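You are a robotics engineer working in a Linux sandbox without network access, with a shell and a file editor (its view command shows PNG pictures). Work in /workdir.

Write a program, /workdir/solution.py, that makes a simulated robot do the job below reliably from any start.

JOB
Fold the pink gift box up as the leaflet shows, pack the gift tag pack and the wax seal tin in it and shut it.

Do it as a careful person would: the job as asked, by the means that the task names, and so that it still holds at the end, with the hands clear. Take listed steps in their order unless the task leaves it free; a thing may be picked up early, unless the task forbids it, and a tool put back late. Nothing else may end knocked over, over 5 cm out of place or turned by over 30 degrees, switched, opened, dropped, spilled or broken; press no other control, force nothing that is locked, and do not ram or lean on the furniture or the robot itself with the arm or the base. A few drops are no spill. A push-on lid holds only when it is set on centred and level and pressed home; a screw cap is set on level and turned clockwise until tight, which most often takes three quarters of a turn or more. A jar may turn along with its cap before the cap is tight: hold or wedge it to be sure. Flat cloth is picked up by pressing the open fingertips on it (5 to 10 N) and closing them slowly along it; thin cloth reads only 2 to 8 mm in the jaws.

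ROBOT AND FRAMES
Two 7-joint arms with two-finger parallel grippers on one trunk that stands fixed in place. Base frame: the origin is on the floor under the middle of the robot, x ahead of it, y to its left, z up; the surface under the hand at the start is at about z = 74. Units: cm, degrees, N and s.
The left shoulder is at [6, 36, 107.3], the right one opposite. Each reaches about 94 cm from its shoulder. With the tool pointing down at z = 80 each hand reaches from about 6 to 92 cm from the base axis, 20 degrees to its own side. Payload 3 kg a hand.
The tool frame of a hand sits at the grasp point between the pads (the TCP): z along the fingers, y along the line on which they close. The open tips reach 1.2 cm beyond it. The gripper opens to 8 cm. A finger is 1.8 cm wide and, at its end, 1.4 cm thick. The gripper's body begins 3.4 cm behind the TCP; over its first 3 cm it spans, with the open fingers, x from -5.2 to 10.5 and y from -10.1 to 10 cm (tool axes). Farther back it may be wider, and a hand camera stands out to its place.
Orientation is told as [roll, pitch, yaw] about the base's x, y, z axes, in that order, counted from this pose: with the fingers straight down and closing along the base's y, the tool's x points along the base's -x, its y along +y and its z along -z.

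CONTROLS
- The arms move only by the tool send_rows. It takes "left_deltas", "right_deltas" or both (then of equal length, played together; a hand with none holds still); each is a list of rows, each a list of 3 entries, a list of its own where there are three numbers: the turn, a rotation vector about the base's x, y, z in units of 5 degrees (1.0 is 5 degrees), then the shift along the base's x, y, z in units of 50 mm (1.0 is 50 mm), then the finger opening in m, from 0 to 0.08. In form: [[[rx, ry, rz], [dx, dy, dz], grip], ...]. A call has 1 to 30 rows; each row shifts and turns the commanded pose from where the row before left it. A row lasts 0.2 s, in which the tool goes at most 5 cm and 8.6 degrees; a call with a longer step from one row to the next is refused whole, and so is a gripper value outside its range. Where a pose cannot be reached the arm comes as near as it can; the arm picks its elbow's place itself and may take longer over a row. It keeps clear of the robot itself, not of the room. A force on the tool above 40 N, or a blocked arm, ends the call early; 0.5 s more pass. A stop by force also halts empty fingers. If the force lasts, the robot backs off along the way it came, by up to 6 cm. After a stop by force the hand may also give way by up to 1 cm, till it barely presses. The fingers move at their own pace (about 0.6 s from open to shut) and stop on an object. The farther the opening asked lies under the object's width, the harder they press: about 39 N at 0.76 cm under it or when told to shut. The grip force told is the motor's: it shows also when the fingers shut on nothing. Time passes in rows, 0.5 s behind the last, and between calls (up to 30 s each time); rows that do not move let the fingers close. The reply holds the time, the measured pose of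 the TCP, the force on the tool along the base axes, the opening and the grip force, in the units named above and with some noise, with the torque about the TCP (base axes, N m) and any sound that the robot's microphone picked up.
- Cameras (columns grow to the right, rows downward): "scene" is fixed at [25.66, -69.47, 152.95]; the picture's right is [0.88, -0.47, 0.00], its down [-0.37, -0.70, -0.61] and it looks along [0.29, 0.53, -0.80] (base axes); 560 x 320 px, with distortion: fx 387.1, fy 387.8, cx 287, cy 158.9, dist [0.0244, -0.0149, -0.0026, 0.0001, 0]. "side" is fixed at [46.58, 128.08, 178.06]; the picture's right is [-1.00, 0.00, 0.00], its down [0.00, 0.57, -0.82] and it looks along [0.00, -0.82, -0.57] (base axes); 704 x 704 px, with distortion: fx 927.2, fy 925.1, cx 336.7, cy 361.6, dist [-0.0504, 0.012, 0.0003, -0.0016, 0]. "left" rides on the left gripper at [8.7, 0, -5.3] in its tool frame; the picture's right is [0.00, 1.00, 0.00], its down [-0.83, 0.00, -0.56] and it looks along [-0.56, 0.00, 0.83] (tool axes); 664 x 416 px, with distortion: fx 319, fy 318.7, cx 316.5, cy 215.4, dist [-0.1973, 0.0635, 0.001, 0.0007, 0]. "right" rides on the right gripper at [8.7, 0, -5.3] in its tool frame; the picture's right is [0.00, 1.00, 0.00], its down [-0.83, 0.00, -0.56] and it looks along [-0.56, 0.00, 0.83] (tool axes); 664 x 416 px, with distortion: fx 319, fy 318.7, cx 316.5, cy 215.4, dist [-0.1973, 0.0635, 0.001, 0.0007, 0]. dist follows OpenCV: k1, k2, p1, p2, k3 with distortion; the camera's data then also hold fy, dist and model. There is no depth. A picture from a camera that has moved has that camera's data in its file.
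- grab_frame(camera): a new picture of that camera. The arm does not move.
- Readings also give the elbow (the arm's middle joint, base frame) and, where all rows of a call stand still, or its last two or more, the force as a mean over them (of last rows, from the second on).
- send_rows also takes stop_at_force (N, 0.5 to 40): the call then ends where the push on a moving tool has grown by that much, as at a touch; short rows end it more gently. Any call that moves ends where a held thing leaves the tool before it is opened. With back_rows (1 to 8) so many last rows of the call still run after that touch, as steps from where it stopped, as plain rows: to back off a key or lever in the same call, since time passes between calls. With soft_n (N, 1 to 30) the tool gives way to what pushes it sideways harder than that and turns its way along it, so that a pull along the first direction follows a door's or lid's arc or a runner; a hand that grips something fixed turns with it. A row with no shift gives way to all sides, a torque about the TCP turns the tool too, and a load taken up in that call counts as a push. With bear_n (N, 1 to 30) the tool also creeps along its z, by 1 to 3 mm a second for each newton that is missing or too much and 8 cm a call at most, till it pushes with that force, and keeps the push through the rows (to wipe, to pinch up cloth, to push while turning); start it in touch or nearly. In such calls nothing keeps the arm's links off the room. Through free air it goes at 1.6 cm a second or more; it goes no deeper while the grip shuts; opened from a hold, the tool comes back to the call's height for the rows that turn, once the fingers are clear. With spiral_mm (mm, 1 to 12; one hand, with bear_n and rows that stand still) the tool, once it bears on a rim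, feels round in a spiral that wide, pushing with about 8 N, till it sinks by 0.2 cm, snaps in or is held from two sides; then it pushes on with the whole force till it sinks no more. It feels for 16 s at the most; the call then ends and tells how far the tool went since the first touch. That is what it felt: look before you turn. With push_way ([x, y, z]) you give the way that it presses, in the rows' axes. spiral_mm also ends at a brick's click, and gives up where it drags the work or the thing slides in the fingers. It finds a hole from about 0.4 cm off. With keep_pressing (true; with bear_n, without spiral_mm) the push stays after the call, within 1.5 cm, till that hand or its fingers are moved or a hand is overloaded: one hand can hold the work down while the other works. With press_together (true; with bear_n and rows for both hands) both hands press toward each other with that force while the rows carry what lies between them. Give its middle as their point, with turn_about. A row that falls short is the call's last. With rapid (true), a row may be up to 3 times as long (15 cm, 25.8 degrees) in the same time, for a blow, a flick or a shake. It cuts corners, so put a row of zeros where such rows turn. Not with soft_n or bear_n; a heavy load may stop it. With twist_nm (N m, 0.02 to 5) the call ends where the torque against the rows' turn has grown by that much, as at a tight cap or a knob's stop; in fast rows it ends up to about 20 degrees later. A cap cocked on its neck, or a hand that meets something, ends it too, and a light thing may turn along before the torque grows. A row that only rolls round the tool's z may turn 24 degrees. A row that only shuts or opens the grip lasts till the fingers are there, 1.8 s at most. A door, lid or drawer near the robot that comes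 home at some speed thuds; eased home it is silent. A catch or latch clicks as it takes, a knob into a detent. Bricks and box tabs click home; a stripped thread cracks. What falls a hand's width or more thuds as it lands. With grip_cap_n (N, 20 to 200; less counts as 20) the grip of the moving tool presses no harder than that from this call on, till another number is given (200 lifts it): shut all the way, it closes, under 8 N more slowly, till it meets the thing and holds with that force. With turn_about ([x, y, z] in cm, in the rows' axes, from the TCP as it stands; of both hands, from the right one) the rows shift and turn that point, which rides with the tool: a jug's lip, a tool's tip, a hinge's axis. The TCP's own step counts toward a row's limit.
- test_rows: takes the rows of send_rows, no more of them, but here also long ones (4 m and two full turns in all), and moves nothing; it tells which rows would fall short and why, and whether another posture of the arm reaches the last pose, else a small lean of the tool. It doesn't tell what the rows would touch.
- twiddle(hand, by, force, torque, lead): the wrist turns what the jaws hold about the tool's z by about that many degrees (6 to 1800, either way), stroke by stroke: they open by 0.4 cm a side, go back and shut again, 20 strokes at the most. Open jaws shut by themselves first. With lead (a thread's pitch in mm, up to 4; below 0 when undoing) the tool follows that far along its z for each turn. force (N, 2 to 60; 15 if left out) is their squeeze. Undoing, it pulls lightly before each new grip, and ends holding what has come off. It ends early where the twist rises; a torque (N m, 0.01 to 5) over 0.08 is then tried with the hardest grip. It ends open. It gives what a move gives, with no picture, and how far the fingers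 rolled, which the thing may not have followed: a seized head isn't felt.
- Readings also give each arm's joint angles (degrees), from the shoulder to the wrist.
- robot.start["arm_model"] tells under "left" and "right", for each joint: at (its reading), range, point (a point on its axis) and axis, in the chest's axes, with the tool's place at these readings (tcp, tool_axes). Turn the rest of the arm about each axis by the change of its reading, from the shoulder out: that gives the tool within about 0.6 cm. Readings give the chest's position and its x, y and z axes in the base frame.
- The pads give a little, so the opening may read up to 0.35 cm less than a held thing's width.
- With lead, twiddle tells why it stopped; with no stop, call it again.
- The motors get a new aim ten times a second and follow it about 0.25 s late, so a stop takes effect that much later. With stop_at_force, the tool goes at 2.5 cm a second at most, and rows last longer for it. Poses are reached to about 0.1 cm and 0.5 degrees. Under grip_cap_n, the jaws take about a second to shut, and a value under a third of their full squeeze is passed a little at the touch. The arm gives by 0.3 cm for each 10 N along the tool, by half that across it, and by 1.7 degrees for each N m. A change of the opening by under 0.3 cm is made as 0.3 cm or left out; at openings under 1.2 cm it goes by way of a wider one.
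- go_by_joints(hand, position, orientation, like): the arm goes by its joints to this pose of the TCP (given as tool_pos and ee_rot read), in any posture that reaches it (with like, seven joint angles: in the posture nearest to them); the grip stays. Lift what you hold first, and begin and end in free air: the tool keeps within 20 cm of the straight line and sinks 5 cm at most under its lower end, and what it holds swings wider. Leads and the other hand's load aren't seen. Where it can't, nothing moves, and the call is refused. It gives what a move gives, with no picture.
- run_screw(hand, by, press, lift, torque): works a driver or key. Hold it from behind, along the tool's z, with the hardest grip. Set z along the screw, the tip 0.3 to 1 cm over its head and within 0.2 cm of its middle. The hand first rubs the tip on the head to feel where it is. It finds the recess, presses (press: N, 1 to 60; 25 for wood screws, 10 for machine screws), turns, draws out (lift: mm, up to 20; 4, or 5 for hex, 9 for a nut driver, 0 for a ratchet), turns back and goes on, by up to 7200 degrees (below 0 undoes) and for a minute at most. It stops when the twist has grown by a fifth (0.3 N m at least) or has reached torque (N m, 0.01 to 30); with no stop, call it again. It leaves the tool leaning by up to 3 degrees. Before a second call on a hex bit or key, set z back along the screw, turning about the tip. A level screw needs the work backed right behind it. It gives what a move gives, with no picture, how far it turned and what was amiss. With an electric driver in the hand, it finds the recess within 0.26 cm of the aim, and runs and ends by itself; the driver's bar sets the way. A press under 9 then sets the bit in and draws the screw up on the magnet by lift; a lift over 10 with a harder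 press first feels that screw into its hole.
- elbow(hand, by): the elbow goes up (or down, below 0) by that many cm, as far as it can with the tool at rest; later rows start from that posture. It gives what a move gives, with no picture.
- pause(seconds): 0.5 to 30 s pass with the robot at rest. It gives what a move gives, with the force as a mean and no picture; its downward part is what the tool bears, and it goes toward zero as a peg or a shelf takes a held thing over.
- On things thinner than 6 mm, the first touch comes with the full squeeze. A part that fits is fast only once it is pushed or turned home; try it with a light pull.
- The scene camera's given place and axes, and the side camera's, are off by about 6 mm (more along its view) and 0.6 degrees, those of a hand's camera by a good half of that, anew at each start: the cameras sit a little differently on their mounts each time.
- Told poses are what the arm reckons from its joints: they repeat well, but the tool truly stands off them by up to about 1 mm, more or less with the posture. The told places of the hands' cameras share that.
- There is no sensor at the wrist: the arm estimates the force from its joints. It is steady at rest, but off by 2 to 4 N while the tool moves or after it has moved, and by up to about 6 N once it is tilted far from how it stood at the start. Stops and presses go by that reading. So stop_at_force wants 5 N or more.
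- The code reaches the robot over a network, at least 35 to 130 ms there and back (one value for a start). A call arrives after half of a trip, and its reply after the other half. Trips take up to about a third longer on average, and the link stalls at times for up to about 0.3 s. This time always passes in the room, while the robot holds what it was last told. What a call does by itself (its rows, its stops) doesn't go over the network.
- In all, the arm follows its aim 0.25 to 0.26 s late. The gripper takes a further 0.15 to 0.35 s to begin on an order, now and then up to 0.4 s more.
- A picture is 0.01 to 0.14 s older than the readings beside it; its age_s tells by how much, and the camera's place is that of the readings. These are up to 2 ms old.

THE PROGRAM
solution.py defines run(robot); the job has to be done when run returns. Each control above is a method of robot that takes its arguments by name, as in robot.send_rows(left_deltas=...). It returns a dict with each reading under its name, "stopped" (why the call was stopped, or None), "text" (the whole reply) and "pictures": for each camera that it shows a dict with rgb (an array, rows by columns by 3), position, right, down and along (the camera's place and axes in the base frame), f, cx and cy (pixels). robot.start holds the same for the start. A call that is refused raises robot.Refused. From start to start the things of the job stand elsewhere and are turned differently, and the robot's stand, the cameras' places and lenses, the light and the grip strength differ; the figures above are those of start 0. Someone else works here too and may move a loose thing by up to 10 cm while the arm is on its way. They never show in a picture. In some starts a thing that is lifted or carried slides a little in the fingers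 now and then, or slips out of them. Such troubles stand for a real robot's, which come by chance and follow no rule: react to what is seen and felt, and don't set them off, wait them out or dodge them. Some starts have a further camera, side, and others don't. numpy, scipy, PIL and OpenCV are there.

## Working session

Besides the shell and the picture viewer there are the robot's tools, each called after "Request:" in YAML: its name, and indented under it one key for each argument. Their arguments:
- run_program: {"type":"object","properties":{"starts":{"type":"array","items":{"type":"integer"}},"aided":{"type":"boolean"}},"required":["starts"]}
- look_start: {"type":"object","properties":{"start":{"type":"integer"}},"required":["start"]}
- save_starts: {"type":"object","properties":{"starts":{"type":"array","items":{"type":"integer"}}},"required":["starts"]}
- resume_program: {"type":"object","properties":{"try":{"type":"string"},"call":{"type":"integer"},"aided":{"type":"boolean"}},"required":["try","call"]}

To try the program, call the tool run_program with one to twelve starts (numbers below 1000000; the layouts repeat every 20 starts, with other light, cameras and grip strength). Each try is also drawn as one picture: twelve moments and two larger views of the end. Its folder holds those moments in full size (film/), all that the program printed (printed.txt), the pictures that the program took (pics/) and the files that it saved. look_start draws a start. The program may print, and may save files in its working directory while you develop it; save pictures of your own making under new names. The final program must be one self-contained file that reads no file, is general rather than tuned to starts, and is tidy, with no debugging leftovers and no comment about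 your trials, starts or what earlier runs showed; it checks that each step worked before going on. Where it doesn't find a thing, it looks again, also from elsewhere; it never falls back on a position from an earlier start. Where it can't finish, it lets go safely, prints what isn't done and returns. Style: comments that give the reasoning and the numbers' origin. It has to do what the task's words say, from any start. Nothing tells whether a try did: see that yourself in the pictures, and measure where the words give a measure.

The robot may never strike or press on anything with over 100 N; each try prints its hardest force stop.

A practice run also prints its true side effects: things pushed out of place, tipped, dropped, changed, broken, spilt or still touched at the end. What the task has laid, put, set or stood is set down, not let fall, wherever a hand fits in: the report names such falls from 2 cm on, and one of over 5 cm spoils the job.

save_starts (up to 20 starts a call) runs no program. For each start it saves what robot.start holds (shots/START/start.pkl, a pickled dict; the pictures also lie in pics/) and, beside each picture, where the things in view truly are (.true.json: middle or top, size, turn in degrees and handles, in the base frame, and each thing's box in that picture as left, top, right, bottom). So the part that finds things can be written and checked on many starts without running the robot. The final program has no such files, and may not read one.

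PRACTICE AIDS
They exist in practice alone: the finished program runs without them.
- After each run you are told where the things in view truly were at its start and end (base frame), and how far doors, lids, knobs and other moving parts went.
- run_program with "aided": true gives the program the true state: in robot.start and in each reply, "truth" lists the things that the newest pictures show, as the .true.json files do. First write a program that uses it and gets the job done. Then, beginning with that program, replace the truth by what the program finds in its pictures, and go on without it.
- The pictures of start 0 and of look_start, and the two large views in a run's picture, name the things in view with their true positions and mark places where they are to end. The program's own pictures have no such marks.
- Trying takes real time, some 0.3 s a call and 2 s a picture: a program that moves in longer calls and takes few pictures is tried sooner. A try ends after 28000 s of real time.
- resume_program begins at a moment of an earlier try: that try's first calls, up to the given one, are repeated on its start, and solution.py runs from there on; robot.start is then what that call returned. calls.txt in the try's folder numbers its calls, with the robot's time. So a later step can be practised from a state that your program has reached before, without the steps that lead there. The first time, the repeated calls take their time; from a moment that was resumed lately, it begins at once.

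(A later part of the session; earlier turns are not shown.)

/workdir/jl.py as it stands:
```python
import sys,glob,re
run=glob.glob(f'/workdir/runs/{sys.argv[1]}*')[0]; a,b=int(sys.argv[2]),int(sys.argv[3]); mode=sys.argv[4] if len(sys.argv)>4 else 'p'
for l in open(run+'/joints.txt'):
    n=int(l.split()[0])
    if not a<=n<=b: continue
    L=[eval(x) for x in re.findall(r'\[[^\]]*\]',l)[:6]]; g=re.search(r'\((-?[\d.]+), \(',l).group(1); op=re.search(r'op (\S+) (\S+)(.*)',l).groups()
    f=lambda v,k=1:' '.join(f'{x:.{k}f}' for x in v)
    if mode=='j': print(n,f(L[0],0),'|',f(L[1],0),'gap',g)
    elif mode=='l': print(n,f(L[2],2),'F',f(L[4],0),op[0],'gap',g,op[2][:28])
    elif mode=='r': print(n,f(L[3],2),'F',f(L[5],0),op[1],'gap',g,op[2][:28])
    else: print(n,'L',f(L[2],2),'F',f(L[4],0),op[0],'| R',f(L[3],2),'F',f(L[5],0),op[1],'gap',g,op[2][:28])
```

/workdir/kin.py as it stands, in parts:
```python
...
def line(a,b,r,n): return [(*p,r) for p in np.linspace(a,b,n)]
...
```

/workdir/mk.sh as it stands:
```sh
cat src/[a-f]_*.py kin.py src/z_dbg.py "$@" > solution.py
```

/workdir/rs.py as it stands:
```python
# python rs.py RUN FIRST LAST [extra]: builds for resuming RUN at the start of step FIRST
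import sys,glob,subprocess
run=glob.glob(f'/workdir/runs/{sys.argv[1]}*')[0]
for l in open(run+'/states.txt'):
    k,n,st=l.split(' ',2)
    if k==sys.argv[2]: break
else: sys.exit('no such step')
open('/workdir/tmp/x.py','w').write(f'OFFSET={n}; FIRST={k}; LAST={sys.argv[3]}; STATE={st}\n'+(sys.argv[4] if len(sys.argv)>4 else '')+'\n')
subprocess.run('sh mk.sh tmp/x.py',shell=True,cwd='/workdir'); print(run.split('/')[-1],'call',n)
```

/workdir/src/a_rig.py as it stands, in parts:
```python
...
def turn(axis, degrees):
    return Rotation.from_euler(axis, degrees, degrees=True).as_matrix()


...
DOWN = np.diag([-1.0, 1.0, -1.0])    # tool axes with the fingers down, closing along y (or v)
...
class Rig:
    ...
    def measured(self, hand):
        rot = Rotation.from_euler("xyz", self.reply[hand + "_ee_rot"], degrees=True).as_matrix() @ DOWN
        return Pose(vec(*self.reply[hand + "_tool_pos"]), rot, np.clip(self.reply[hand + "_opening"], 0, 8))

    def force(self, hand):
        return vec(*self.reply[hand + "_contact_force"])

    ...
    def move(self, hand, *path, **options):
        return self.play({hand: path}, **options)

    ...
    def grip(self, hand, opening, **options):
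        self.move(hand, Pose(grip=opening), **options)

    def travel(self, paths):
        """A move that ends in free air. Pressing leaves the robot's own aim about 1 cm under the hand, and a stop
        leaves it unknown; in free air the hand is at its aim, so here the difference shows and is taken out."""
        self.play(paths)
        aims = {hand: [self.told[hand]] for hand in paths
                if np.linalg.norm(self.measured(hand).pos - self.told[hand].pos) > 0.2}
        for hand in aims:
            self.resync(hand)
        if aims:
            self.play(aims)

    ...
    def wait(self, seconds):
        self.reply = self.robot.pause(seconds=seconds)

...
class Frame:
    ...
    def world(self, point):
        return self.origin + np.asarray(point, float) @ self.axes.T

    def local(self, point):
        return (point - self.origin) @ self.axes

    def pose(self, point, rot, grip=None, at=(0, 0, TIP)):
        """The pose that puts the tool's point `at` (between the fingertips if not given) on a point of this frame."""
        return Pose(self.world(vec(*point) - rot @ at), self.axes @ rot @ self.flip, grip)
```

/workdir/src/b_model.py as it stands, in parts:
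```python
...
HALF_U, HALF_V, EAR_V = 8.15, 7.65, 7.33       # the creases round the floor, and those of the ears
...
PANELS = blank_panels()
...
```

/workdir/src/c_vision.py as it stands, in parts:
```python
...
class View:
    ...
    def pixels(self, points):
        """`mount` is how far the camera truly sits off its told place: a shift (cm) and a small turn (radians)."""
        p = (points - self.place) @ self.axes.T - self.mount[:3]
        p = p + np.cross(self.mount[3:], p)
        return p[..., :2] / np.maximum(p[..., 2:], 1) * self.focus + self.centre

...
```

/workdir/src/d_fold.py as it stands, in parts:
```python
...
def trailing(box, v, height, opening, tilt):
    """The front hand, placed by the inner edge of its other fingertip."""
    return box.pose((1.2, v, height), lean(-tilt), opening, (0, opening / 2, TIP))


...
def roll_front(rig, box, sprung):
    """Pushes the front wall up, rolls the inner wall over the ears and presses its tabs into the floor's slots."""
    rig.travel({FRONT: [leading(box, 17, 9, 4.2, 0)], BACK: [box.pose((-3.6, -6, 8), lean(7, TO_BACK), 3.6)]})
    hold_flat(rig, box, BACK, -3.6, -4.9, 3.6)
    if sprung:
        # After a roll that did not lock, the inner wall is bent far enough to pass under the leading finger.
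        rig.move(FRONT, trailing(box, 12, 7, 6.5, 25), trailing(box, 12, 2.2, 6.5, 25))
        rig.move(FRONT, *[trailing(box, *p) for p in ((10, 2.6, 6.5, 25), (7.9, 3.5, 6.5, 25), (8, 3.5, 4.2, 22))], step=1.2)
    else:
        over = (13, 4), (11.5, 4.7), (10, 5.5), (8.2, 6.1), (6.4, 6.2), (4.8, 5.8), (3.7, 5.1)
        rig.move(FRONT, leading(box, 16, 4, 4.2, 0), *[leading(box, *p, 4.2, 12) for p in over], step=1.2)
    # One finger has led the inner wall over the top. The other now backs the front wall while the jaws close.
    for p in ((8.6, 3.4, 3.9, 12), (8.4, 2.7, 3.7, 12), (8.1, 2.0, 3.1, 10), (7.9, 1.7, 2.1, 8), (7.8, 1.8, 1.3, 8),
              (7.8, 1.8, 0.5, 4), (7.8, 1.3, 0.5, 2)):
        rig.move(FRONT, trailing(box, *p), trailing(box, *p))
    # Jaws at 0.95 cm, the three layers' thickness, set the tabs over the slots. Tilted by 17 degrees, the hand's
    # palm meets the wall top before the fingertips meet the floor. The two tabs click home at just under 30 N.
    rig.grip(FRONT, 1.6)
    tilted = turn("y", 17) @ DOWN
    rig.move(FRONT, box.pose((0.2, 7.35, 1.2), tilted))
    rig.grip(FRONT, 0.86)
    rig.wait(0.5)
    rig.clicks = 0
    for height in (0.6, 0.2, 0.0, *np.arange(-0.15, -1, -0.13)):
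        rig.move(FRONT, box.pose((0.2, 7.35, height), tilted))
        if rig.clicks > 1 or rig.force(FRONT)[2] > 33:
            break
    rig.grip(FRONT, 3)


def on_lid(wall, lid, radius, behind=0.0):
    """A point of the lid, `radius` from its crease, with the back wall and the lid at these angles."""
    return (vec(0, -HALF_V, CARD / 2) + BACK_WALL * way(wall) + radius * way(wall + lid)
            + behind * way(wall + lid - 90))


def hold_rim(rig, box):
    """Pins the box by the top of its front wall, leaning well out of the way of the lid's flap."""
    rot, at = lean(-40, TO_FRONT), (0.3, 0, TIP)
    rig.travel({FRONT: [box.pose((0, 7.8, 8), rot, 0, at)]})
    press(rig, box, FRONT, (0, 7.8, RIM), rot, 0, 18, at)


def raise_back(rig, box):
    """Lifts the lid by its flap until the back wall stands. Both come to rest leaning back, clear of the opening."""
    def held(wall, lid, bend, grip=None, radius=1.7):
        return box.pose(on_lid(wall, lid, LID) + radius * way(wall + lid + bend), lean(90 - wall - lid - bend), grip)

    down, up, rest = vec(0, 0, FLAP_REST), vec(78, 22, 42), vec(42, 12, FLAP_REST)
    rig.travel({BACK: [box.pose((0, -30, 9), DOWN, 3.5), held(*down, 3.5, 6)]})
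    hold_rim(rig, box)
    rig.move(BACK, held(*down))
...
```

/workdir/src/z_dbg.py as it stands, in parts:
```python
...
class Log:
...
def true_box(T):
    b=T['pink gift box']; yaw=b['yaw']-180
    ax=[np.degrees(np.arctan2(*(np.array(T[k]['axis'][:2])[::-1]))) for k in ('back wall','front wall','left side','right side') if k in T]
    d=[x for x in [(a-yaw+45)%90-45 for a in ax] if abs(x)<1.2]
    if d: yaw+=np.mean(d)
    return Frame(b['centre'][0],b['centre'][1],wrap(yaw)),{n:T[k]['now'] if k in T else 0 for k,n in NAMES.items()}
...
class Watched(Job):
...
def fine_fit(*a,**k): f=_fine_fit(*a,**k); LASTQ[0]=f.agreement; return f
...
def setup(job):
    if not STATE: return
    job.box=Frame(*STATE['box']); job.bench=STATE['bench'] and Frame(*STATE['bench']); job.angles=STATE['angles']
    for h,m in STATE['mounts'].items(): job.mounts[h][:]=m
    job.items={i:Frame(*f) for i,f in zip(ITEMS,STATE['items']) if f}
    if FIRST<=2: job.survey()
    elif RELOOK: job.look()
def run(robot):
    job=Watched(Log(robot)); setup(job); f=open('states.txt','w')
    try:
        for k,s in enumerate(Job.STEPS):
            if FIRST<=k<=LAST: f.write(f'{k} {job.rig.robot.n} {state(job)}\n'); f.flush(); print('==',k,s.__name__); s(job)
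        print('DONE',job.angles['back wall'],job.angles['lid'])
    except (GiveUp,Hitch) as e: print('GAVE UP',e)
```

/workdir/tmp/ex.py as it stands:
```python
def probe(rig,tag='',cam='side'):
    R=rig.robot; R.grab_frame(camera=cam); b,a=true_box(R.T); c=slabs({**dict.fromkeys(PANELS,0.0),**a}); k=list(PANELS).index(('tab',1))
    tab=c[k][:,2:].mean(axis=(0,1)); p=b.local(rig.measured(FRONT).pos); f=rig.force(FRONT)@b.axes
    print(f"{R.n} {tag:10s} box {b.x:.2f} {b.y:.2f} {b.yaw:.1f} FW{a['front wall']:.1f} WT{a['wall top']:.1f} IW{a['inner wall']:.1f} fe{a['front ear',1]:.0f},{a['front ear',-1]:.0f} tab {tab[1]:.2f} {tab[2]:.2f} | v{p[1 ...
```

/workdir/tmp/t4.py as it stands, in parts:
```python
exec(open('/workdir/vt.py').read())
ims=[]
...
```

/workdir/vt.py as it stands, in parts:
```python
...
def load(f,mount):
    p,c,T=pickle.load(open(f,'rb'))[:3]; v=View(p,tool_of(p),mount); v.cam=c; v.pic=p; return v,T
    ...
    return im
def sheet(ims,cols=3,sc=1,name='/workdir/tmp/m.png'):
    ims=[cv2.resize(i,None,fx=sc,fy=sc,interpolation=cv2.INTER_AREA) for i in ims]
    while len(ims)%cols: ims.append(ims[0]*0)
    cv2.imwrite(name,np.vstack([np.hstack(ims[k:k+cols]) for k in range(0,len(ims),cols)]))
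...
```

Request:
resume_program:
  try: "063_start17"
  call: 177
  aided: true

```text
start 17: the program ran to its end; ended at 363 s after 31 calls; force stops 0; side effects: gift box is still touched; gift box inner is still touched; gift box roll is still touched; picture: runs/065_start17/film.png
truly, at the start (base frame, cm): pink gift box middle [41.5, -11.6, 74.1], turned -149.0 degrees; gift tag pack middle [36.5, 17.2, 74.8], turned -69.0 degrees; pink gift box inside top [41.5, -11.8, 74.3], turned -149.0 degrees; wax seal tin middle [45.7, 16.7, 74.8], turned -92.0 degrees; pink gift box back wall middle [46.6, -20.0, 74.1], turned to -0.0 degrees (shut 90.0, open 0.0); pink gift box lid middle [51.4, -28.0, 74.1], turned to 0.0 degrees (shut 90.0, open 0.0); pink gift box left lid wing middle [59.5, -23.4, 74.1], turned to 0.0 degrees (shut 90.0, open 0.0); pink gift box left back ear middle [55.3, -14.6, 74.1], turned to 0.0 degrees (shut 90.0, open 0.0); pink gift box right lid wing middle [43.5, -33.0, 74.1], turned to 0.0 degrees (shut 90.0, open 0.0); pink gift box right back ear middle [37.7, -25.3, 74.1], turned to 0.0 degrees (shut 90.0, open 0.0); pink gift box lid flap middle [56.0, -35.5, 74.1], turned to 0.0 degrees (shut 90.0, open 0.0); pink gift box left side middle [50.3, -6.3, 74.1], turned to 0.0 degrees (shut 90.0, open 0.0); pink gift box right side middle [32.6, -17.0, 74.1], turned to 0.0 degrees (shut 90.0, open 0.0); roller handle middle [64.0, -41.1, 76.5], turned -90.0 degrees; pink gift box front wall middle [36.4, -3.2, 74.1], turned to -0.0 degrees (shut 90.0, open 0.0); pink gift box left front ear middle [45.0, 2.3, 74.1], turned to -0.0 degrees (shut 90.0, open 0.0)
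truly, at the end (base frame, cm): pink gift box middle [42.0, 2.8, 74.1], turned 180.0 degrees; gift tag pack middle [42.1, 40.9, 74.8], turned -89.0 degrees; pink gift box inside top [42.0, 2.6, 74.3], turned 180.0 degrees; pink gift box front wall middle [42.0, 10.5, 76.3], turned to 88.7 degrees (shut 90.0, open 0.0); pink gift box inner wall middle [42.0, 9.3, 76.8], turned to 103.8 degrees (shut 90.0, open 0.0); pink gift box wall top middle [42.0, 10.3, 78.6], turned to 59.7 degrees (shut 90.0, open 0.0); pink gift box back wall middle [42.0, -7.0, 74.1], turned to 0.3 degrees (shut 90.0, open 0.0); pink gift box right front ear middle [36.5, 10.2, 76.4], turned to 89.5 degrees (shut 90.0, open 0.0); pink gift box right side middle [33.8, 2.8, 76.3], turned to 87.6 degrees (shut 90.0, open 0.0); pink gift box right back ear middle [32.6, -6.7, 76.2], turned to -26.1 degrees (shut 90.0, open 0.0); pink gift box left side middle [50.2, 2.8, 76.3], turned to 87.5 degrees (shut 90.0, open 0.0); pink gift box left back ear middle [50.6, -6.9, 76.3], turned to -10.5 degrees (shut 90.0, open 0.0); pink gift box lid middle [41.9, -16.3, 74.2], turned to -0.2 degrees (shut 90.0, open 0.0); pink gift box right lid wing middle [32.6, -16.6, 74.2], turned to 0.0 degrees (shut 90.0, open 0.0); pink gift box left lid wing middle [51.3, -16.6, 74.2], turned to 0.0 degrees (shut 90.0, open 0.0); iron type holder middle [64.0, 9.0, 75.0], turned -90.0 degrees
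truly, parts that move: pink gift box back wall turns from 90 (shut) to 0 (open) degrees: -0 at the start, -0 to 0.3 on the way, 0.3 at the end; pink gift box lid turns from 90 (shut) to 0 (open) degrees: 0 at the start, -0.2 to 0 on the way, -0.2 at the end; pink gift box left lid wing turns from 90 (shut) to 0 (open) degrees: 0 at the start, 0 to 0 on the way, 0 at the end; pink gift box left back ear turns from 90 (shut) to 0 (open) degrees: 0 at the start, -10.5 to 0 on the way, -10.5 at the end; pink gift box right lid wing turns from 90 (shut) to 0 (open) degrees: 0 at the start, 0 to 0 on the way, 0 at the end; pink gift box right back ear turns from 90 (shut) to 0 (open) degrees: 0 at the start, -26.1 to 0 on the way, -26.1 at the end; pink gift box lid flap turns from 90 (shut) to 0 (open) degrees: 0 at the start, 0 to 0 on the way, 0 at the end; pink gift box left side turns from 90 (shut) to 0 (open) degrees: 0 at the start, 0 to 88.1 on the way, 87.5 at the end
7.447189359355269
181 tilt       box 42.00 2.80 0.0 FW90.5 WT49.7 IW122.1 fe90,90 tab 6.55 0.47 | v7.36 h3.10 F -3 -2 op 1.67 g2
183 tilt       box 42.00 2.80 0.0 FW90.6 WT52.8 IW121.8 fe90,90 tab 6.75 0.42 | v7.40 h2.45 F -4 1 op 1.63 g2
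186 grip       box 42.00 2.80 0.0 FW90.7 WT56.2 IW121.5 fe90,90 tab 6.97 0.38 | v7.38 h2.38 F -5 -1 op 1.1 g2
188 h0.80      box 42.00 2.80 0.0 FW90.7 WT56.6 IW121.1 fe90,90 tab 6.97 0.38 | v7.34 h2.10 F -5 3 op 1.09 g2
190 h0.65      box 42.00 2.80 0.0 FW90.6 WT57.3 IW120.5 fe90,90 tab 6.97 0.37 | v7.34 h2.05 F -4 6 op 1.07 g1
192 h0.50      box 42.00 2.80 0.0 FW90.5 WT58.9 IW119.0 fe90,90 tab 6.97 0.36 | v7.33 h2.03 F -3 10 op 1.05 g0
194 h0.35      box 42.00 2.80 0.0 FW90.4 WT62.5 IW115.6 fe90,90 tab 6.97 0.32 | v7.32 h1.98 F -3 13 op 1.05 g1
196 h0.20      box 42.00 2.80 0.0 FW90.0 WT68.9 IW109.4 fe90,90 tab 6.96 0.27 | v7.30 h1.92 F -4 15 op 1.05 g1
198 h0.05      box 42.00 2.80 0.0 FW89.8 WT69.5 IW108.8 fe90,90 tab 6.96 0.26 | v7.31 h1.90 F -2 20 op 1.05 g0
200 h-0.10     box 42.00 2.80 0.0 FW89.8 WT69.6 IW108.8 fe90,90 tab 6.96 0.26 | v7.30 h1.89 F -1 23 op 1.05 g1
202 h-0.25     box 42.00 2.80 0.0 FW89.8 WT69.6 IW108.7 fe90,90 tab 6.96 0.26 | v7.30 h1.87 F -1 30 op 1.05 g1
204 h-0.40     box 42.00 2.80 0.0 FW89.8 WT69.6 IW108.7 fe90,90 tab 6.96 0.26 | v7.32 h1.86 F -0 33 op 1.05 g2
206 wait       box 42.00 2.80 0.0 FW89.8 WT69.7 IW108.6 fe90,90 tab 6.96 0.26 | v7.31 h1.87 F -1 33 op 1.05 g0
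208 open       box 42.00 2.80 0.0 FW88.7 WT59.7 IW103.8 fe89,90 tab 5.88 0.58 | v7.27 h1.98 F -2 1 op 2.98 g1
```

```bash
cd /workdir && cat > tmp/t5.py <<'EOF'
exec(open('/workdir/vt.py').read())
run='/workdir/runs/063_start6/'
st=eval(open(run+'states.txt').read().split('\n')[4].split(' ',2)[2])
ims=[]
for f in sys.argv[1:]:
    v,T=load(run+f,np.array(st['mounts']['left'])); b,a=true_box(T)
    fit=fine_fit([v],b,{**dict.fromkeys(PANELS,0.0),**a}); b=fit.box
    p=v.pic; lens=np.array([[p['f'],0,p['cx']],[0,p['fy'],p['cy']],[0,0,1]]); s=lens.copy(); s[:2,2]=v.centre
    m=cv2.initUndistortRectifyMap(lens,np.array(p['dist']),None,s,v.seen.shape[::-1],cv2.CV_32FC1); im=cv2.remap(np.ascontiguousarray(p['rgb'][:,:,::-1]),*m,cv2.INTER_CUBIC)
    U,V=np.meshgrid(np.arange(-9,9,0.0125),np.arange(5.5,9,0.0125))
    px=v.pixels(b.world(np.dstack([U,V,0.3+0*U]))).astype(np.float32)
    o=cv2.remap(im,px[...,0],px[...,1],cv2.INTER_CUBIC)
    o=cv2.normalize(o,None,0,255,cv2.NORM_MINMAX)
    for vv in (6.5,7,7.5,7.65,8): 
        y=int((vv-5.5)/0.0125); cv2.line(o,(700,y),(740,y),(255,0,0),1); cv2.putText(o,str(vv),(745,y+4),0,0.4,(255,0,0))
    ims.append(o)
cv2.imwrite('/workdir/tmp/m.png',np.vstack(ims))
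EOF
ls runs/063_start6/*.pkl | head -20 | xargs -n1 basename | tr '\n' ' '; python tmp/t5.py v011.pkl v093.pkl v120.pkl 2>&1 | tail -3
```

```text
v005.pkl v006.pkl v009.pkl v011.pkl v013.pkl v017.pkl v027.pkl v030.pkl v039.pkl v044.pkl v045.pkl v063.pkl v064.pkl v076.pkl v077.pkl v093.pkl v120.pkl v137.pkl v147.pkl v174.pkl 
```

View /workdir/tmp/m.png

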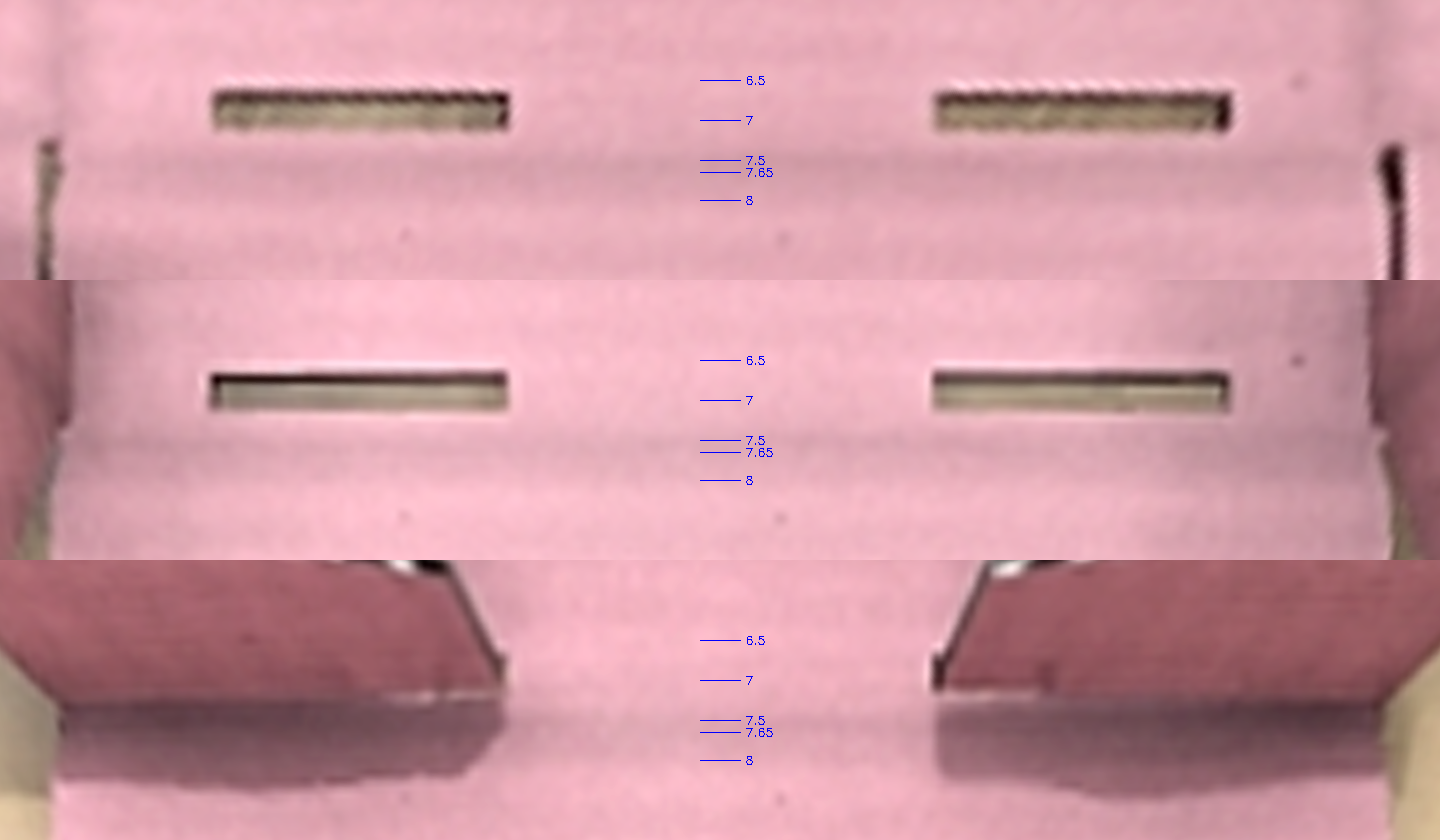

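```bash
cd /workdir && cat > tmp/e1.py <<'EOF'
def run(robot):
    job=Watched(Log(robot)); setup(job); rig=job.rig; box=job.box
    rig.told[FRONT]=rig.told[FRONT]._replace(grip=0.5)
    v0=box.local(rig.measured(FRONT).pos)[1]; print(v0)
    rig.grip(FRONT,1.6)
    tilted = turn("y", 17) @ DOWN
    rig.travel({FRONT:[box.pose((0.2, v0, 2.0), tilted)]})
    for OP,OFF in TRIES:
        rig.move(FRONT, box.pose((0.2, v0+OFF, 1.2), tilted,1.8))
        rig.grip(FRONT,OP); rig.wait(0.5)
        try:
            for h in (0.5,0.1,-0.1,-0.25):
                rig.move(FRONT, box.pose((0.2, v0+OFF, h), tilted))
                if rig.force(FRONT)[2]>28 or rig.clicks>1: break
            probe(rig,f'{OP} {OFF}')
        except Hitch as e: print(e)
        if rig.clicks: break
    rig.grip(FRONT,3); probe(rig,'open')
EOF
python rs.py 063_start17 7 7 "$(cat tmp/ex.py tmp/e1.py; echo 'OFFSET=177; TRIES=[(o,0.05) for o in (1.5,1.4,1.32,1.25,1.18,1.12,1.05,0.98)]')"
```

```text
063_start17 call 165
```

Request:
resume_program:
  try: "063_start17"
  call: 177
  aided: true

```text
start 17: the program ran to its end; ended at 402 s after 68 calls; force stops 0; side effects: gift box is still touched; picture: runs/066_start17/film.png
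truly, at the start (base frame, cm): pink gift box middle [41.5, -11.6, 74.1], turned -149.0 degrees; gift tag pack middle [36.5, 17.2, 74.8], turned -69.0 degrees; pink gift box inside top [41.5, -11.8, 74.3], turned -149.0 degrees; wax seal tin middle [45.7, 16.7, 74.8], turned -92.0 degrees; pink gift box back wall middle [46.6, -20.0, 74.1], turned to -0.0 degrees (shut 90.0, open 0.0); pink gift box lid middle [51.4, -28.0, 74.1], turned to 0.0 degrees (shut 90.0, open 0.0); pink gift box left lid wing middle [59.5, -23.4, 74.1], turned to 0.0 degrees (shut 90.0, open 0.0); pink gift box left back ear middle [55.3, -14.6, 74.1], turned to 0.0 degrees (shut 90.0, open 0.0); pink gift box right lid wing middle [43.5, -33.0, 74.1], turned to 0.0 degrees (shut 90.0, open 0.0); pink gift box right back ear middle [37.7, -25.3, 74.1], turned to 0.0 degrees (shut 90.0, open 0.0); pink gift box lid flap middle [56.0, -35.5, 74.1], turned to 0.0 degrees (shut 90.0, open 0.0); pink gift box left side middle [50.3, -6.3, 74.1], turned to 0.0 degrees (shut 90.0, open 0.0); pink gift box right side middle [32.6, -17.0, 74.1], turned to 0.0 degrees (shut 90.0, open 0.0); roller handle middle [64.0, -41.1, 76.5], turned -90.0 degrees; pink gift box front wall middle [36.4, -3.2, 74.1], turned to -0.0 degrees (shut 90.0, open 0.0); pink gift box left front ear middle [45.0, 2.3, 74.1], turned to -0.0 degrees (shut 90.0, open 0.0)
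truly, at the end (base frame, cm): pink gift box middle [42.1, 2.8, 74.1], turned 179.0 degrees; gift tag pack middle [42.1, 40.9, 74.8], turned -89.0 degrees; pink gift box inside top [42.1, 2.6, 74.3], turned 179.0 degrees; pink gift box front wall middle [42.1, 10.5, 76.3], turned to 89.4 degrees (shut 90.0, open 0.0); pink gift box inner wall middle [42.1, 9.7, 76.4], turned to 98.5 degrees (shut 90.0, open 0.0); pink gift box wall top middle [42.1, 10.1, 78.5], turned to 80.4 degrees (shut 90.0, open 0.0); pink gift box left front ear middle [47.6, 10.0, 76.4], turned to 89.5 degrees (shut 90.0, open 0.0); pink gift box back wall middle [42.0, -7.1, 74.1], turned to 0.3 degrees (shut 90.0, open 0.0); pink gift box right front ear middle [36.7, 10.2, 76.4], turned to 89.5 degrees (shut 90.0, open 0.0); pink gift box right side middle [33.9, 2.9, 76.3], turned to 88.8 degrees (shut 90.0, open 0.0); pink gift box right back ear middle [32.7, -6.6, 76.2], turned to -26.1 degrees (shut 90.0, open 0.0); pink gift box left side middle [50.3, 2.7, 76.3], turned to 88.8 degrees (shut 90.0, open 0.0); pink gift box left back ear middle [50.6, -7.0, 76.3], turned to -10.5 degrees (shut 90.0, open 0.0); pink gift box lid middle [41.8, -16.4, 74.2], turned to -0.3 degrees (shut 90.0, open 0.0); pink gift box right lid wing middle [32.5, -16.5, 74.2], turned to 0.0 degrees (shut 90.0, open 0.0); pink gift box left lid wing middle [51.2, -16.7, 74.2], turned to 0.0 degrees (shut 90.0, open 0.0)
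truly, parts that move: pink gift box back wall turns from 90 (shut) to 0 (open) degrees: -0 at the start, -0 to 0.3 on the way, 0.3 at the end; pink gift box lid turns from 90 (shut) to 0 (open) degrees: 0 at the start, -0.3 to 0 on the way, -0.3 at the end; pink gift box left lid wing turns from 90 (shut) to 0 (open) degrees: 0 at the start, 0 to 0 on the way, 0 at the end; pink gift box left back ear turns from 90 (shut) to 0 (open) degrees: 0 at the start, -10.5 to 0 on the way, -10.5 at the end; pink gift box right lid wing turns from 90 (shut) to 0 (open) degrees: 0 at the start, 0 to 0 on the way, 0 at the end; pink gift box right back ear turns from 90 (shut) to 0 (open) degrees: 0 at the start, -26.1 to 0 on the way, -26.1 at the end; pink gift box lid flap turns from 90 (shut) to 0 (open) degrees: 0 at the start, 0 to 0 on the way, 0 at the end; pink gift box left side turns from 90 (shut) to 0 (open) degrees: 0 at the start, 0 to 88.8 on the way, 88.8 at the end
7.447189359355269
188 1.5 0.05   box 42.00 2.70 -0.6 FW89.9 WT70.3 IW102.9 fe90,90 tab 6.56 0.29 | v7.22 h1.86 F -0 31 op 1.62 g0
196 1.4 0.05   box 42.00 2.70 -0.6 FW90.1 WT69.5 IW105.7 fe90,90 tab 6.72 0.27 | v7.29 h1.87 F 2 29 op 1.43 g0
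204 1.32 0.05  box 42.00 2.70 -0.6 FW90.1 WT69.5 IW106.2 fe90,90 tab 6.75 0.27 | v7.28 h1.87 F 0 26 op 1.34 g0
212 1.25 0.05  box 42.00 2.80 -0.6 FW89.6 WT70.3 IW105.9 fe90,90 tab 6.79 0.27 | v7.21 h1.86 F -2 26 op 1.28 g0
220 1.18 0.05  box 42.10 2.80 -0.6 FW89.9 WT69.8 IW106.7 fe90,90 tab 6.82 0.27 | v7.18 h1.87 F 1 26 op 1.21 g0
228 1.12 0.05  box 42.10 2.80 -0.6 FW89.7 WT70.0 IW107.2 fe90,90 tab 6.87 0.26 | v7.21 h1.86 F 1 27 op 1.14 g0
236 1.05 0.05  box 42.10 2.80 -0.6 FW90.4 WT69.0 IW108.7 fe90,90 tab 6.91 0.26 | v7.21 h1.87 F 2 28 op 1.09 g1
   242 heard: click, click
243 0.98 0.05  box 42.10 2.80 -0.6 FW90.4 WT82.0 IW97.6 fe90,90 tab 7.02 0.13 | v7.23 h1.74 F -1 21 op 1.09 g2
245 open       box 42.10 2.80 -0.6 FW89.4 WT80.4 IW98.5 fe90,90 tab 6.97 0.16 | v7.27 h1.81 F -2 0 op 2.96 g0
```

```bash
cd /workdir && python jl.py 066 178 200 r | cut -c1-70 | head -8; python jl.py 063_start17 166 190 p | cut -c1-110; python jl.py 063_start6 148 174 p | cut -c1-110
```

```text
178 38.43 -2.48 75.59 F 0 -3 27 3.55 gap 0.4  
179 38.43 -2.46 75.59 F -0 -3 28 3.55 gap 0.3  
180 38.43 -2.46 75.59 F 0 -2 27 3.55 gap 0.3  
181 38.43 -2.45 75.59 F 0 -2 27 3.55 gap 0.2  
182 38.43 -2.45 75.59 F 0 -2 27 3.55 gap 0.3  
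183 38.43 -2.45 75.59 F 0 -2 27 3.55 gap 0.3  
184 38.43 -2.44 75.59 F 1 -1 27 3.55 gap 0.2  
185 38.43 -2.44 75.59 F 1 -2 27 3.55 gap 0.1  
166 L 43.55 22.82 84.24 F -0 -2 0 4.17 | R 38.40 -3.59 83.28 F 0 -0 1 3.55 gap 11.5  
167 L 43.55 22.79 84.24 F -0 -2 0 4.17 | R 38.46 -2.58 81.74 F 1 -0 1 3.55 gap 10.5  
168 L 43.55 22.79 84.25 F -0 -2 -2 4.17 | R 38.42 -2.55 75.62 F 0 -2 7 3.55 gap 12.0  
169 L 43.53 22.79 84.26 F -0 -2 -2 4.17 | R 38.42 -2.54 75.58 F -1 -6 26 3.55 gap 11.9  
170 L 43.33 9.66 79.71 F -2 -0 2 4.17 | R 38.43 -2.51 75.58 F -1 -6 26 3.55 gap 1.8  
171 L 43.41 9.31 79.14 F -1 -1 2 3.86 | R 38.43 -2.51 75.58 F -1 -5 26 3.55 gap 1.5  
172 L 43.36 9.23 78.40 F -1 -2 1 3.88 | R 38.43 -2.50 75.58 F -1 -5 26 3.55 gap 1.1  
173 L 43.42 9.14 77.59 F -2 -2 2 3.09 | R 38.43 -2.50 75.58 F -0 -4 26 3.55 gap 0.6  
174 L 43.44 9.46 77.30 F -2 -0 6 2.23 | R 38.45 -2.46 75.60 F 0 -4 28 3.55 gap 0.6  
175 L 43.42 9.74 77.25 F 0 -1 1 1.62 | R 38.44 -2.46 75.60 F 0 -4 28 3.55 gap 0.6  
176 L 43.42 9.95 77.16 F 1 -3 4 1.0 | R 38.44 -2.46 75.60 F 0 -3 27 3.55 gap 0.4  
177 L 43.43 9.97 77.11 F -3 1 17 0.92 | R 38.44 -2.45 75.60 F 1 -3 27 3.55 gap 0.4  
178 L 43.39 9.83 77.18 F 0 -4 1 1.62 | R 38.44 -2.44 75.60 F 0 -3 27 3.55 gap 0.3  
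179 L 42.79 9.67 76.43 F -2 -2 2 1.63 | R 38.44 -2.44 75.60 F 0 -2 28 3.55 gap -0.0  
180 L 42.78 9.93 76.43 F -2 5 2 1.0 | R 38.44 -2.44 75.60 F 0 -3 27 3.55 gap 0.2  
181 L 42.79 9.98 76.42 F -2 6 0 0.88 | R 38.44 -2.45 75.60 F 0 -3 28 3.55 gap 0.2  
182 L 42.79 9.98 76.42 F -1 -1 0 0.87 | R 38.44 -2.45 75.60 F 0 -2 27 3.55 gap 0.3  stopped in row 1 (left han
183 L 42.80 9.98 76.41 F -4 7 19 0.87 | R 38.44 -2.45 75.60 F 1 -3 27 3.55 gap 0.2  
184 L 42.80 9.97 76.41 F -6 10 32 0.87 | R 38.44 -2.45 75.60 F 1 -3 27 3.55 gap 0.2  
185 L 42.88 9.91 76.42 F -2 -2 2 0.87 | R 38.57 -2.53 75.64 F 2 -1 3 3.55 gap 0.2  stopped in row 1 (left hand
186 L 42.87 9.88 76.44 F -2 -4 0 3.49 | R 38.55 -2.50 75.64 F 1 0 3 3.55 gap 0.1  
187 L 42.84 10.03 87.11 F -1 -3 -0 3.47 | R 38.55 -2.51 75.63 F 1 -1 4 3.55 gap 1.9  
188 L 42.84 10.01 87.12 F -1 -2 -0 3.47 | R 38.46 -2.50 87.15 F 1 -0 0 3.55 gap 0.3  
189 L 42.09 11.60 93.30 F -2 -0 -0 8.01 | R 41.60 -32.44 91.17 F 1 1 1 3.55 gap 32.1  
148 L 47.17 23.02 84.26 F 0 -0 1 4.16 | R 42.10 -3.58 83.24 F 0 -1 1 3.56 gap 11.6  
149 L 47.15 23.01 84.27 F 0 0 1 4.16 | R 42.15 -2.53 81.71 F 1 -2 0 3.56 gap 10.7  
150 L 47.14 22.99 84.28 F 2 -0 1 4.16 | R 42.12 -2.54 75.60 F 2 -1 5 3.54 gap 12.1  
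151 L 47.12 22.98 84.30 F 2 -0 1 4.16 | R 42.12 -2.53 75.55 F -1 -6 28 3.54 gap 12.1  
152 L 46.93 9.83 79.70 F -0 2 4 4.16 | R 42.13 -2.50 75.56 F -1 -5 28 3.54 gap 1.9  
153 L 47.01 9.49 79.11 F 2 2 6 3.87 | R 42.13 -2.49 75.56 F -0 -5 27 3.54 gap 1.5  
154 L 46.99 9.39 78.37 F 1 1 5 3.87 | R 42.13 -2.49 75.56 F -0 -5 27 3.54 gap 1.1  
155 L 46.93 9.29 77.61 F -1 -2 4 3.12 | R 42.15 -2.48 75.56 F -0 -4 27 3.54 gap 0.5  
156 L 46.98 9.60 77.40 F -2 4 3 2.29 | R 42.16 -2.46 75.56 F 0 -4 27 3.54 gap 0.4  stopped in row 2 (left hand
157 L 46.98 9.64 77.36 F 0 3 10 2.22 | R 42.16 -2.45 75.56 F -0 -4 27 3.54 gap 0.5  
158 L 46.99 9.90 77.28 F -0 1 7 1.63 | R 42.16 -2.45 75.56 F 0 -3 27 3.54 gap 0.5  
159 L 46.98 10.11 77.20 F 1 -1 5 0.99 | R 42.16 -2.44 75.56 F 0 -3 27 3.54 gap 0.4  
160 L 46.98 10.13 77.13 F -2 2 18 0.92 | R 42.16 -2.44 75.56 F 0 -3 27 3.54 gap 0.4  
161 L 46.97 10.03 77.19 F 0 -3 2 1.65 | R 42.16 -2.43 75.56 F 0 -3 27 3.54 gap 0.3  
162 L 46.33 9.83 76.45 F 3 -1 1 1.65 | R 42.14 -2.40 75.55 F 0 -4 27 3.54 gap 0.0  
163 L 46.30 10.13 76.42 F 1 6 2 0.99 | R 42.14 -2.39 75.55 F 0 -3 27 3.54 gap 0.3  
164 L 46.30 10.15 76.42 F 1 8 3 0.95 | R 42.14 -2.40 75.55 F 0 -3 27 3.54 gap 0.2  
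165 L 46.36 10.17 76.12 F -0 7 11 0.97 | R 42.14 -2.40 75.55 F 0 -3 27 3.54 gap 0.3  
166 L 46.40 10.16 75.95 F -3 9 19 0.95 | R 42.14 -2.40 75.55 F 1 -3 26 3.54 gap 0.3  
167 L 46.41 10.15 75.94 F -5 10 23 0.95 | R 42.14 -2.40 75.55 F 1 -3 26 3.54 gap 0.3  
168 L 46.43 10.14 75.90 F -6 12 29 0.97 | R 42.14 -2.40 75.55 F 1 -3 26 3.54 gap 0.2  
169 L 46.43 10.11 75.85 F -6 13 31 0.99 | R 42.14 -2.41 75.55 F 1 -3 26 3.54 gap 0.2  
170 L 46.45 10.10 75.81 F -8 13 34 1.03 | R 42.14 -2.41 75.55 F 1 -3 26 3.54 gap 0.2  
171 L 46.45 10.16 75.96 F 2 0 4 3.06 | R 42.14 -2.41 75.55 F 0 -3 27 3.54 gap 0.3  
172 L 45.76 11.55 93.27 F -0 -0 2 7.96 | R 45.41 -32.23 90.33 F 1 -1 2 3.56 gap 31.8  
173 L 45.77 11.54 93.27 F 0 -0 2 7.96 | R 45.45 -32.39 91.23 F 1 -1 -0 3.56 gap 31.9  
```

```bash
cd /workdir && cat > tmp/e1.py <<'EOF'
def run(robot):
    job=Watched(Log(robot)); setup(job); rig=job.rig; box=job.box
    rig.told[FRONT]=rig.told[FRONT]._replace(grip=0.5)
    v0=box.local(rig.measured(FRONT).pos)[1]; print(v0)
    rig.grip(FRONT,1.6)
    tilted = turn("y", 17) @ DOWN
    rig.travel({FRONT:[box.pose((0.2, v0, 2.0), tilted)]})
    for OP,OFF in TRIES:
        rig.move(FRONT, box.pose((0.2, v0+OFF, 1.2), tilted,1.8))
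        rig.grip(FRONT,OP); rig.wait(0.5)
        try:
            for h in (0.5,0.1,-0.1,-0.25):
                rig.move(FRONT, box.pose((0.2, v0+OFF, h), tilted))
                if rig.force(FRONT)[2]>25 or rig.clicks>1: break
            probe(rig,f'{OP} {OFF}')
            for g in (0.6,1.05,0.6,1.05):
                rig.grip(FRONT,g); rig.wait(0.5); probe(rig,f'g{g}')
                if rig.clicks: break
        except Hitch as e: print(e)
        if rig.clicks: break
    rig.grip(FRONT,3); probe(rig,'open')
EOF
python rs.py 063_start17 7 7 "$(cat tmp/ex.py tmp/e1.py; echo 'OFFSET=177; TRIES=[(1.25,0.05)]')"
```

```text
063_start17 call 165
```

Request:
resume_program:
  try: "063_start17"
  call: 177
  aided: true

```text
start 17: the program ran to its end; ended at 364 s after 25 calls; force stops 0; side effects: gift box is still touched; gift box inner is still touched; gift box roll is still touched; picture: runs/067_start17/film.png
truly, at the start (base frame, cm): pink gift box middle [41.5, -11.6, 74.1], turned -149.0 degrees; gift tag pack middle [36.5, 17.2, 74.8], turned -69.0 degrees; pink gift box inside top [41.5, -11.8, 74.3], turned -149.0 degrees; wax seal tin middle [45.7, 16.7, 74.8], turned -92.0 degrees; pink gift box back wall middle [46.6, -20.0, 74.1], turned to -0.0 degrees (shut 90.0, open 0.0); pink gift box lid middle [51.4, -28.0, 74.1], turned to 0.0 degrees (shut 90.0, open 0.0); pink gift box left lid wing middle [59.5, -23.4, 74.1], turned to 0.0 degrees (shut 90.0, open 0.0); pink gift box left back ear middle [55.3, -14.6, 74.1], turned to 0.0 degrees (shut 90.0, open 0.0); pink gift box right lid wing middle [43.5, -33.0, 74.1], turned to 0.0 degrees (shut 90.0, open 0.0); pink gift box right back ear middle [37.7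, -25.3, 74.1], turned to 0.0 degrees (shut 90.0, open 0.0); pink gift box lid flap middle [56.0, -35.5, 74.1], turned to 0.0 degrees (shut 90.0, open 0.0); pink gift box left side middle [50.3, -6.3, 74.1], turned to 0.0 degrees (shut 90.0, open 0.0); pink gift box right side middle [32.6, -17.0, 74.1], turned to 0.0 degrees (shut 90.0, open 0.0); roller handle middle [64.0, -41.1, 76.5], turned -90.0 degrees; pink gift box front wall middle [36.4, -3.2, 74.1], turned to -0.0 degrees (shut 90.0, open 0.0); pink gift box left front ear middle [45.0, 2.3, 74.1], turned to -0.0 degrees (shut 90.0, open 0.0)
truly, at the end (base frame, cm): pink gift box middle [42.0, 2.7, 74.1], turned 179.0 degrees; gift tag pack middle [42.1, 40.9, 74.8], turned -89.0 degrees; pink gift box inside top [42.0, 2.6, 74.3], turned 179.0 degrees; pink gift box front wall middle [42.1, 10.4, 76.3], turned to 90.3 degrees (shut 90.0, open 0.0); pink gift box inner wall middle [42.1, 9.2, 76.7], turned to 101.2 degrees (shut 90.0, open 0.0); pink gift box wall top middle [42.1, 10.1, 78.6], turned to 62.8 degrees (shut 90.0, open 0.0); pink gift box back wall middle [41.9, -7.1, 74.2], turned to 0.4 degrees (shut 90.0, open 0.0); pink gift box right front ear middle [36.6, 10.1, 76.4], turned to 89.8 degrees (shut 90.0, open 0.0); pink gift box right side middle [33.8, 2.8, 76.3], turned to 87.8 degrees (shut 90.0, open 0.0); pink gift box right back ear middle [32.6, -6.7, 76.2], turned to -26.1 degrees (shut 90.0, open 0.0); pink gift box left side middle [50.3, 2.7, 76.3], turned to 87.8 degrees (shut 90.0, open 0.0); pink gift box left back ear middle [50.6, -7.1, 76.3], turned to -10.5 degrees (shut 90.0, open 0.0); pink gift box lid middle [41.9, -16.4, 74.2], turned to -0.3 degrees (shut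 90.0, open 0.0); pink gift box right lid wing middle [32.5, -16.6, 74.2], turned to 0.0 degrees (shut 90.0, open 0.0); pink gift box left lid wing middle [51.2, -16.8, 74.2], turned to 0.0 degrees (shut 90.0, open 0.0); iron type holder middle [64.0, 9.0, 75.0], turned -90.0 degrees
truly, parts that move: pink gift box back wall turns from 90 (shut) to 0 (open) degrees: -0 at the start, -0 to 0.5 on the way, 0.4 at the end; pink gift box lid turns from 90 (shut) to 0 (open) degrees: 0 at the start, -0.3 to 0 on the way, -0.3 at the end; pink gift box left lid wing turns from 90 (shut) to 0 (open) degrees: 0 at the start, 0 to 0 on the way, 0 at the end; pink gift box left back ear turns from 90 (shut) to 0 (open) degrees: 0 at the start, -10.5 to 0 on the way, -10.5 at the end; pink gift box right lid wing turns from 90 (shut) to 0 (open) degrees: 0 at the start, 0 to 0 on the way, 0 at the end; pink gift box right back ear turns from 90 (shut) to 0 (open) degrees: 0 at the start, -26.1 to 0 on the way, -26.1 at the end; pink gift box lid flap turns from 90 (shut) to 0 (open) degrees: 0 at the start, 0 to 0 on the way, 0 at the end; pink gift box left side turns from 90 (shut) to 0 (open) degrees: 0 at the start, 0 to 88.2 on the way, 87.8 at the end
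7.447189359355269
188 1.25 0.05  box 42.00 2.70 -0.6 FW89.9 WT69.8 IW105.7 fe90,90 tab 6.74 0.27 | v7.21 h1.86 F 0 27 op 1.26 g2
191 g0.6       box 42.00 2.70 -0.6 FW90.0 WT71.7 IW108.5 fe90,90 tab 7.10 0.24 | v7.37 h1.83 F 6 31 op 0.92 g19
194 g1.05      box 42.00 2.70 -0.6 FW90.0 WT65.3 IW112.3 fe90,90 tab 6.92 0.30 | v7.31 h1.94 F -3 4 op 1.09 g2
197 g0.6       box 42.00 2.70 -0.6 FW90.3 WT66.0 IW113.8 fe90,90 tab 7.09 0.29 | v7.37 h1.94 F -3 5 op 0.9 g21
200 g1.05      box 42.00 2.70 -0.6 FW90.2 WT65.6 IW113.0 fe90,90 tab 6.99 0.30 | v7.34 h1.94 F -2 5 op 1.04 g1
202 open       box 42.00 2.70 -0.6 FW90.3 WT62.8 IW101.2 fe90,90 tab 5.89 0.49 | v7.34 h1.96 F -2 5 op 3.04 g0
```

```bash
cd /workdir && python - <<'EOF'
import re
p='src/d_fold.py'; s=open(p).read()
a=s.index("    # One finger has led the inner wall over the top."); b=s.index("def on_lid(")
s=s[:a]+'''    # One finger has led the inner wall over the top. The other now backs the front wall while the jaws close.
    for p in (8.6, 3.4, 3.9, 12), (8.4, 2.7, 3.7, 12), (8.1, 2.0, 3.1, 10), (7.9, 1.7, 2.1, 8), (7.9, 1.8, 1.5, 6):
        rig.move(FRONT, trailing(box, *p), trailing(box, *p))
    seat_tabs(rig, box)
    rig.grip(FRONT, 3)


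def seat_tabs(rig, box):
    """Presses on the wall top with the palm, while the jaws keep the tabs over their slots. That takes an opening
    within 0.7 mm of the three layers' thickness: any wider and the tabs land on the floor, any narrower and the
    pads stick on the front wall. Tilted by 17 degrees, the palm arrives before the fingertips meet the floor."""
    def at(v, height):
        return box.pose((0.2, v, height), turn("y", 17) @ DOWN)

    rig.travel({FRONT: [at(EAR_V, 1.2)]})
    opening, rig.clicks = 1.0, 0
    for _ in range(6):
        # A firm pinch draws the hand onto the wall's true middle.
        rig.grip(FRONT, 0.5)
        rig.wait(0.5)
        middle = box.local(rig.measured(FRONT).pos)[1]
        rig.grip(FRONT, 1.6)
        rig.travel({FRONT: [at(middle, 1.2)]}, within=0.03)
        rig.grip(FRONT, opening)
        rig.wait(0.5)
        if rig.reply[FRONT + "_grasp_force"] > 8:
            opening += 0.05
            continue
        rig.travel({FRONT: [at(middle, 1.2)]}, within=0.03)
        # The two tabs click home at about 25 N.
        for height in 0.5, *np.arange(0.15, -1, -0.15):
            rig.move(FRONT, at(middle, height))
            if rig.clicks > 1:
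                return
            if rig.force(FRONT)[2] > 31:
                break
        rig.travel({FRONT: [at(middle, 1.2)]})
        opening -= 0.03


'''+s[b:]
open(p,'w').write(s)
p='src/a_rig.py'; s=open(p).read()
s=s.replace("def travel(self, paths):","def travel(self, paths, within=0.2):").replace("self.told[hand].pos) > 0.2}","self.told[hand].pos) > within}")
open(p,'w').write(s)
EOF
cat > tmp/e1.py <<'EOF'
_st=seat_tabs
def seat_tabs(rig,box):
    mv=rig.move; wt=rig.wait
    def move(*a,**k):
        r=mv(*a,**k)
        if rig.force(FRONT)[2]>14: probe(rig,'press')
        return r
    def wait(s): wt(s); probe(rig,'wait')
    rig.move=move; rig.wait=wait
    try: _st(rig,box)
    finally: rig.move=mv; rig.wait=wt
EOF
python rs.py 063_start6 7 7 "$(cat tmp/ex.py tmp/e1.py; echo 'RELOOK=True')"; ls runs/063_start6/pics | head -8
```

```text
063_start6 call 147
000_left.json
000_left.png
000_right.json
000_right.png
000_scene.json
000_scene.png
000_side.json
000_side.png
```

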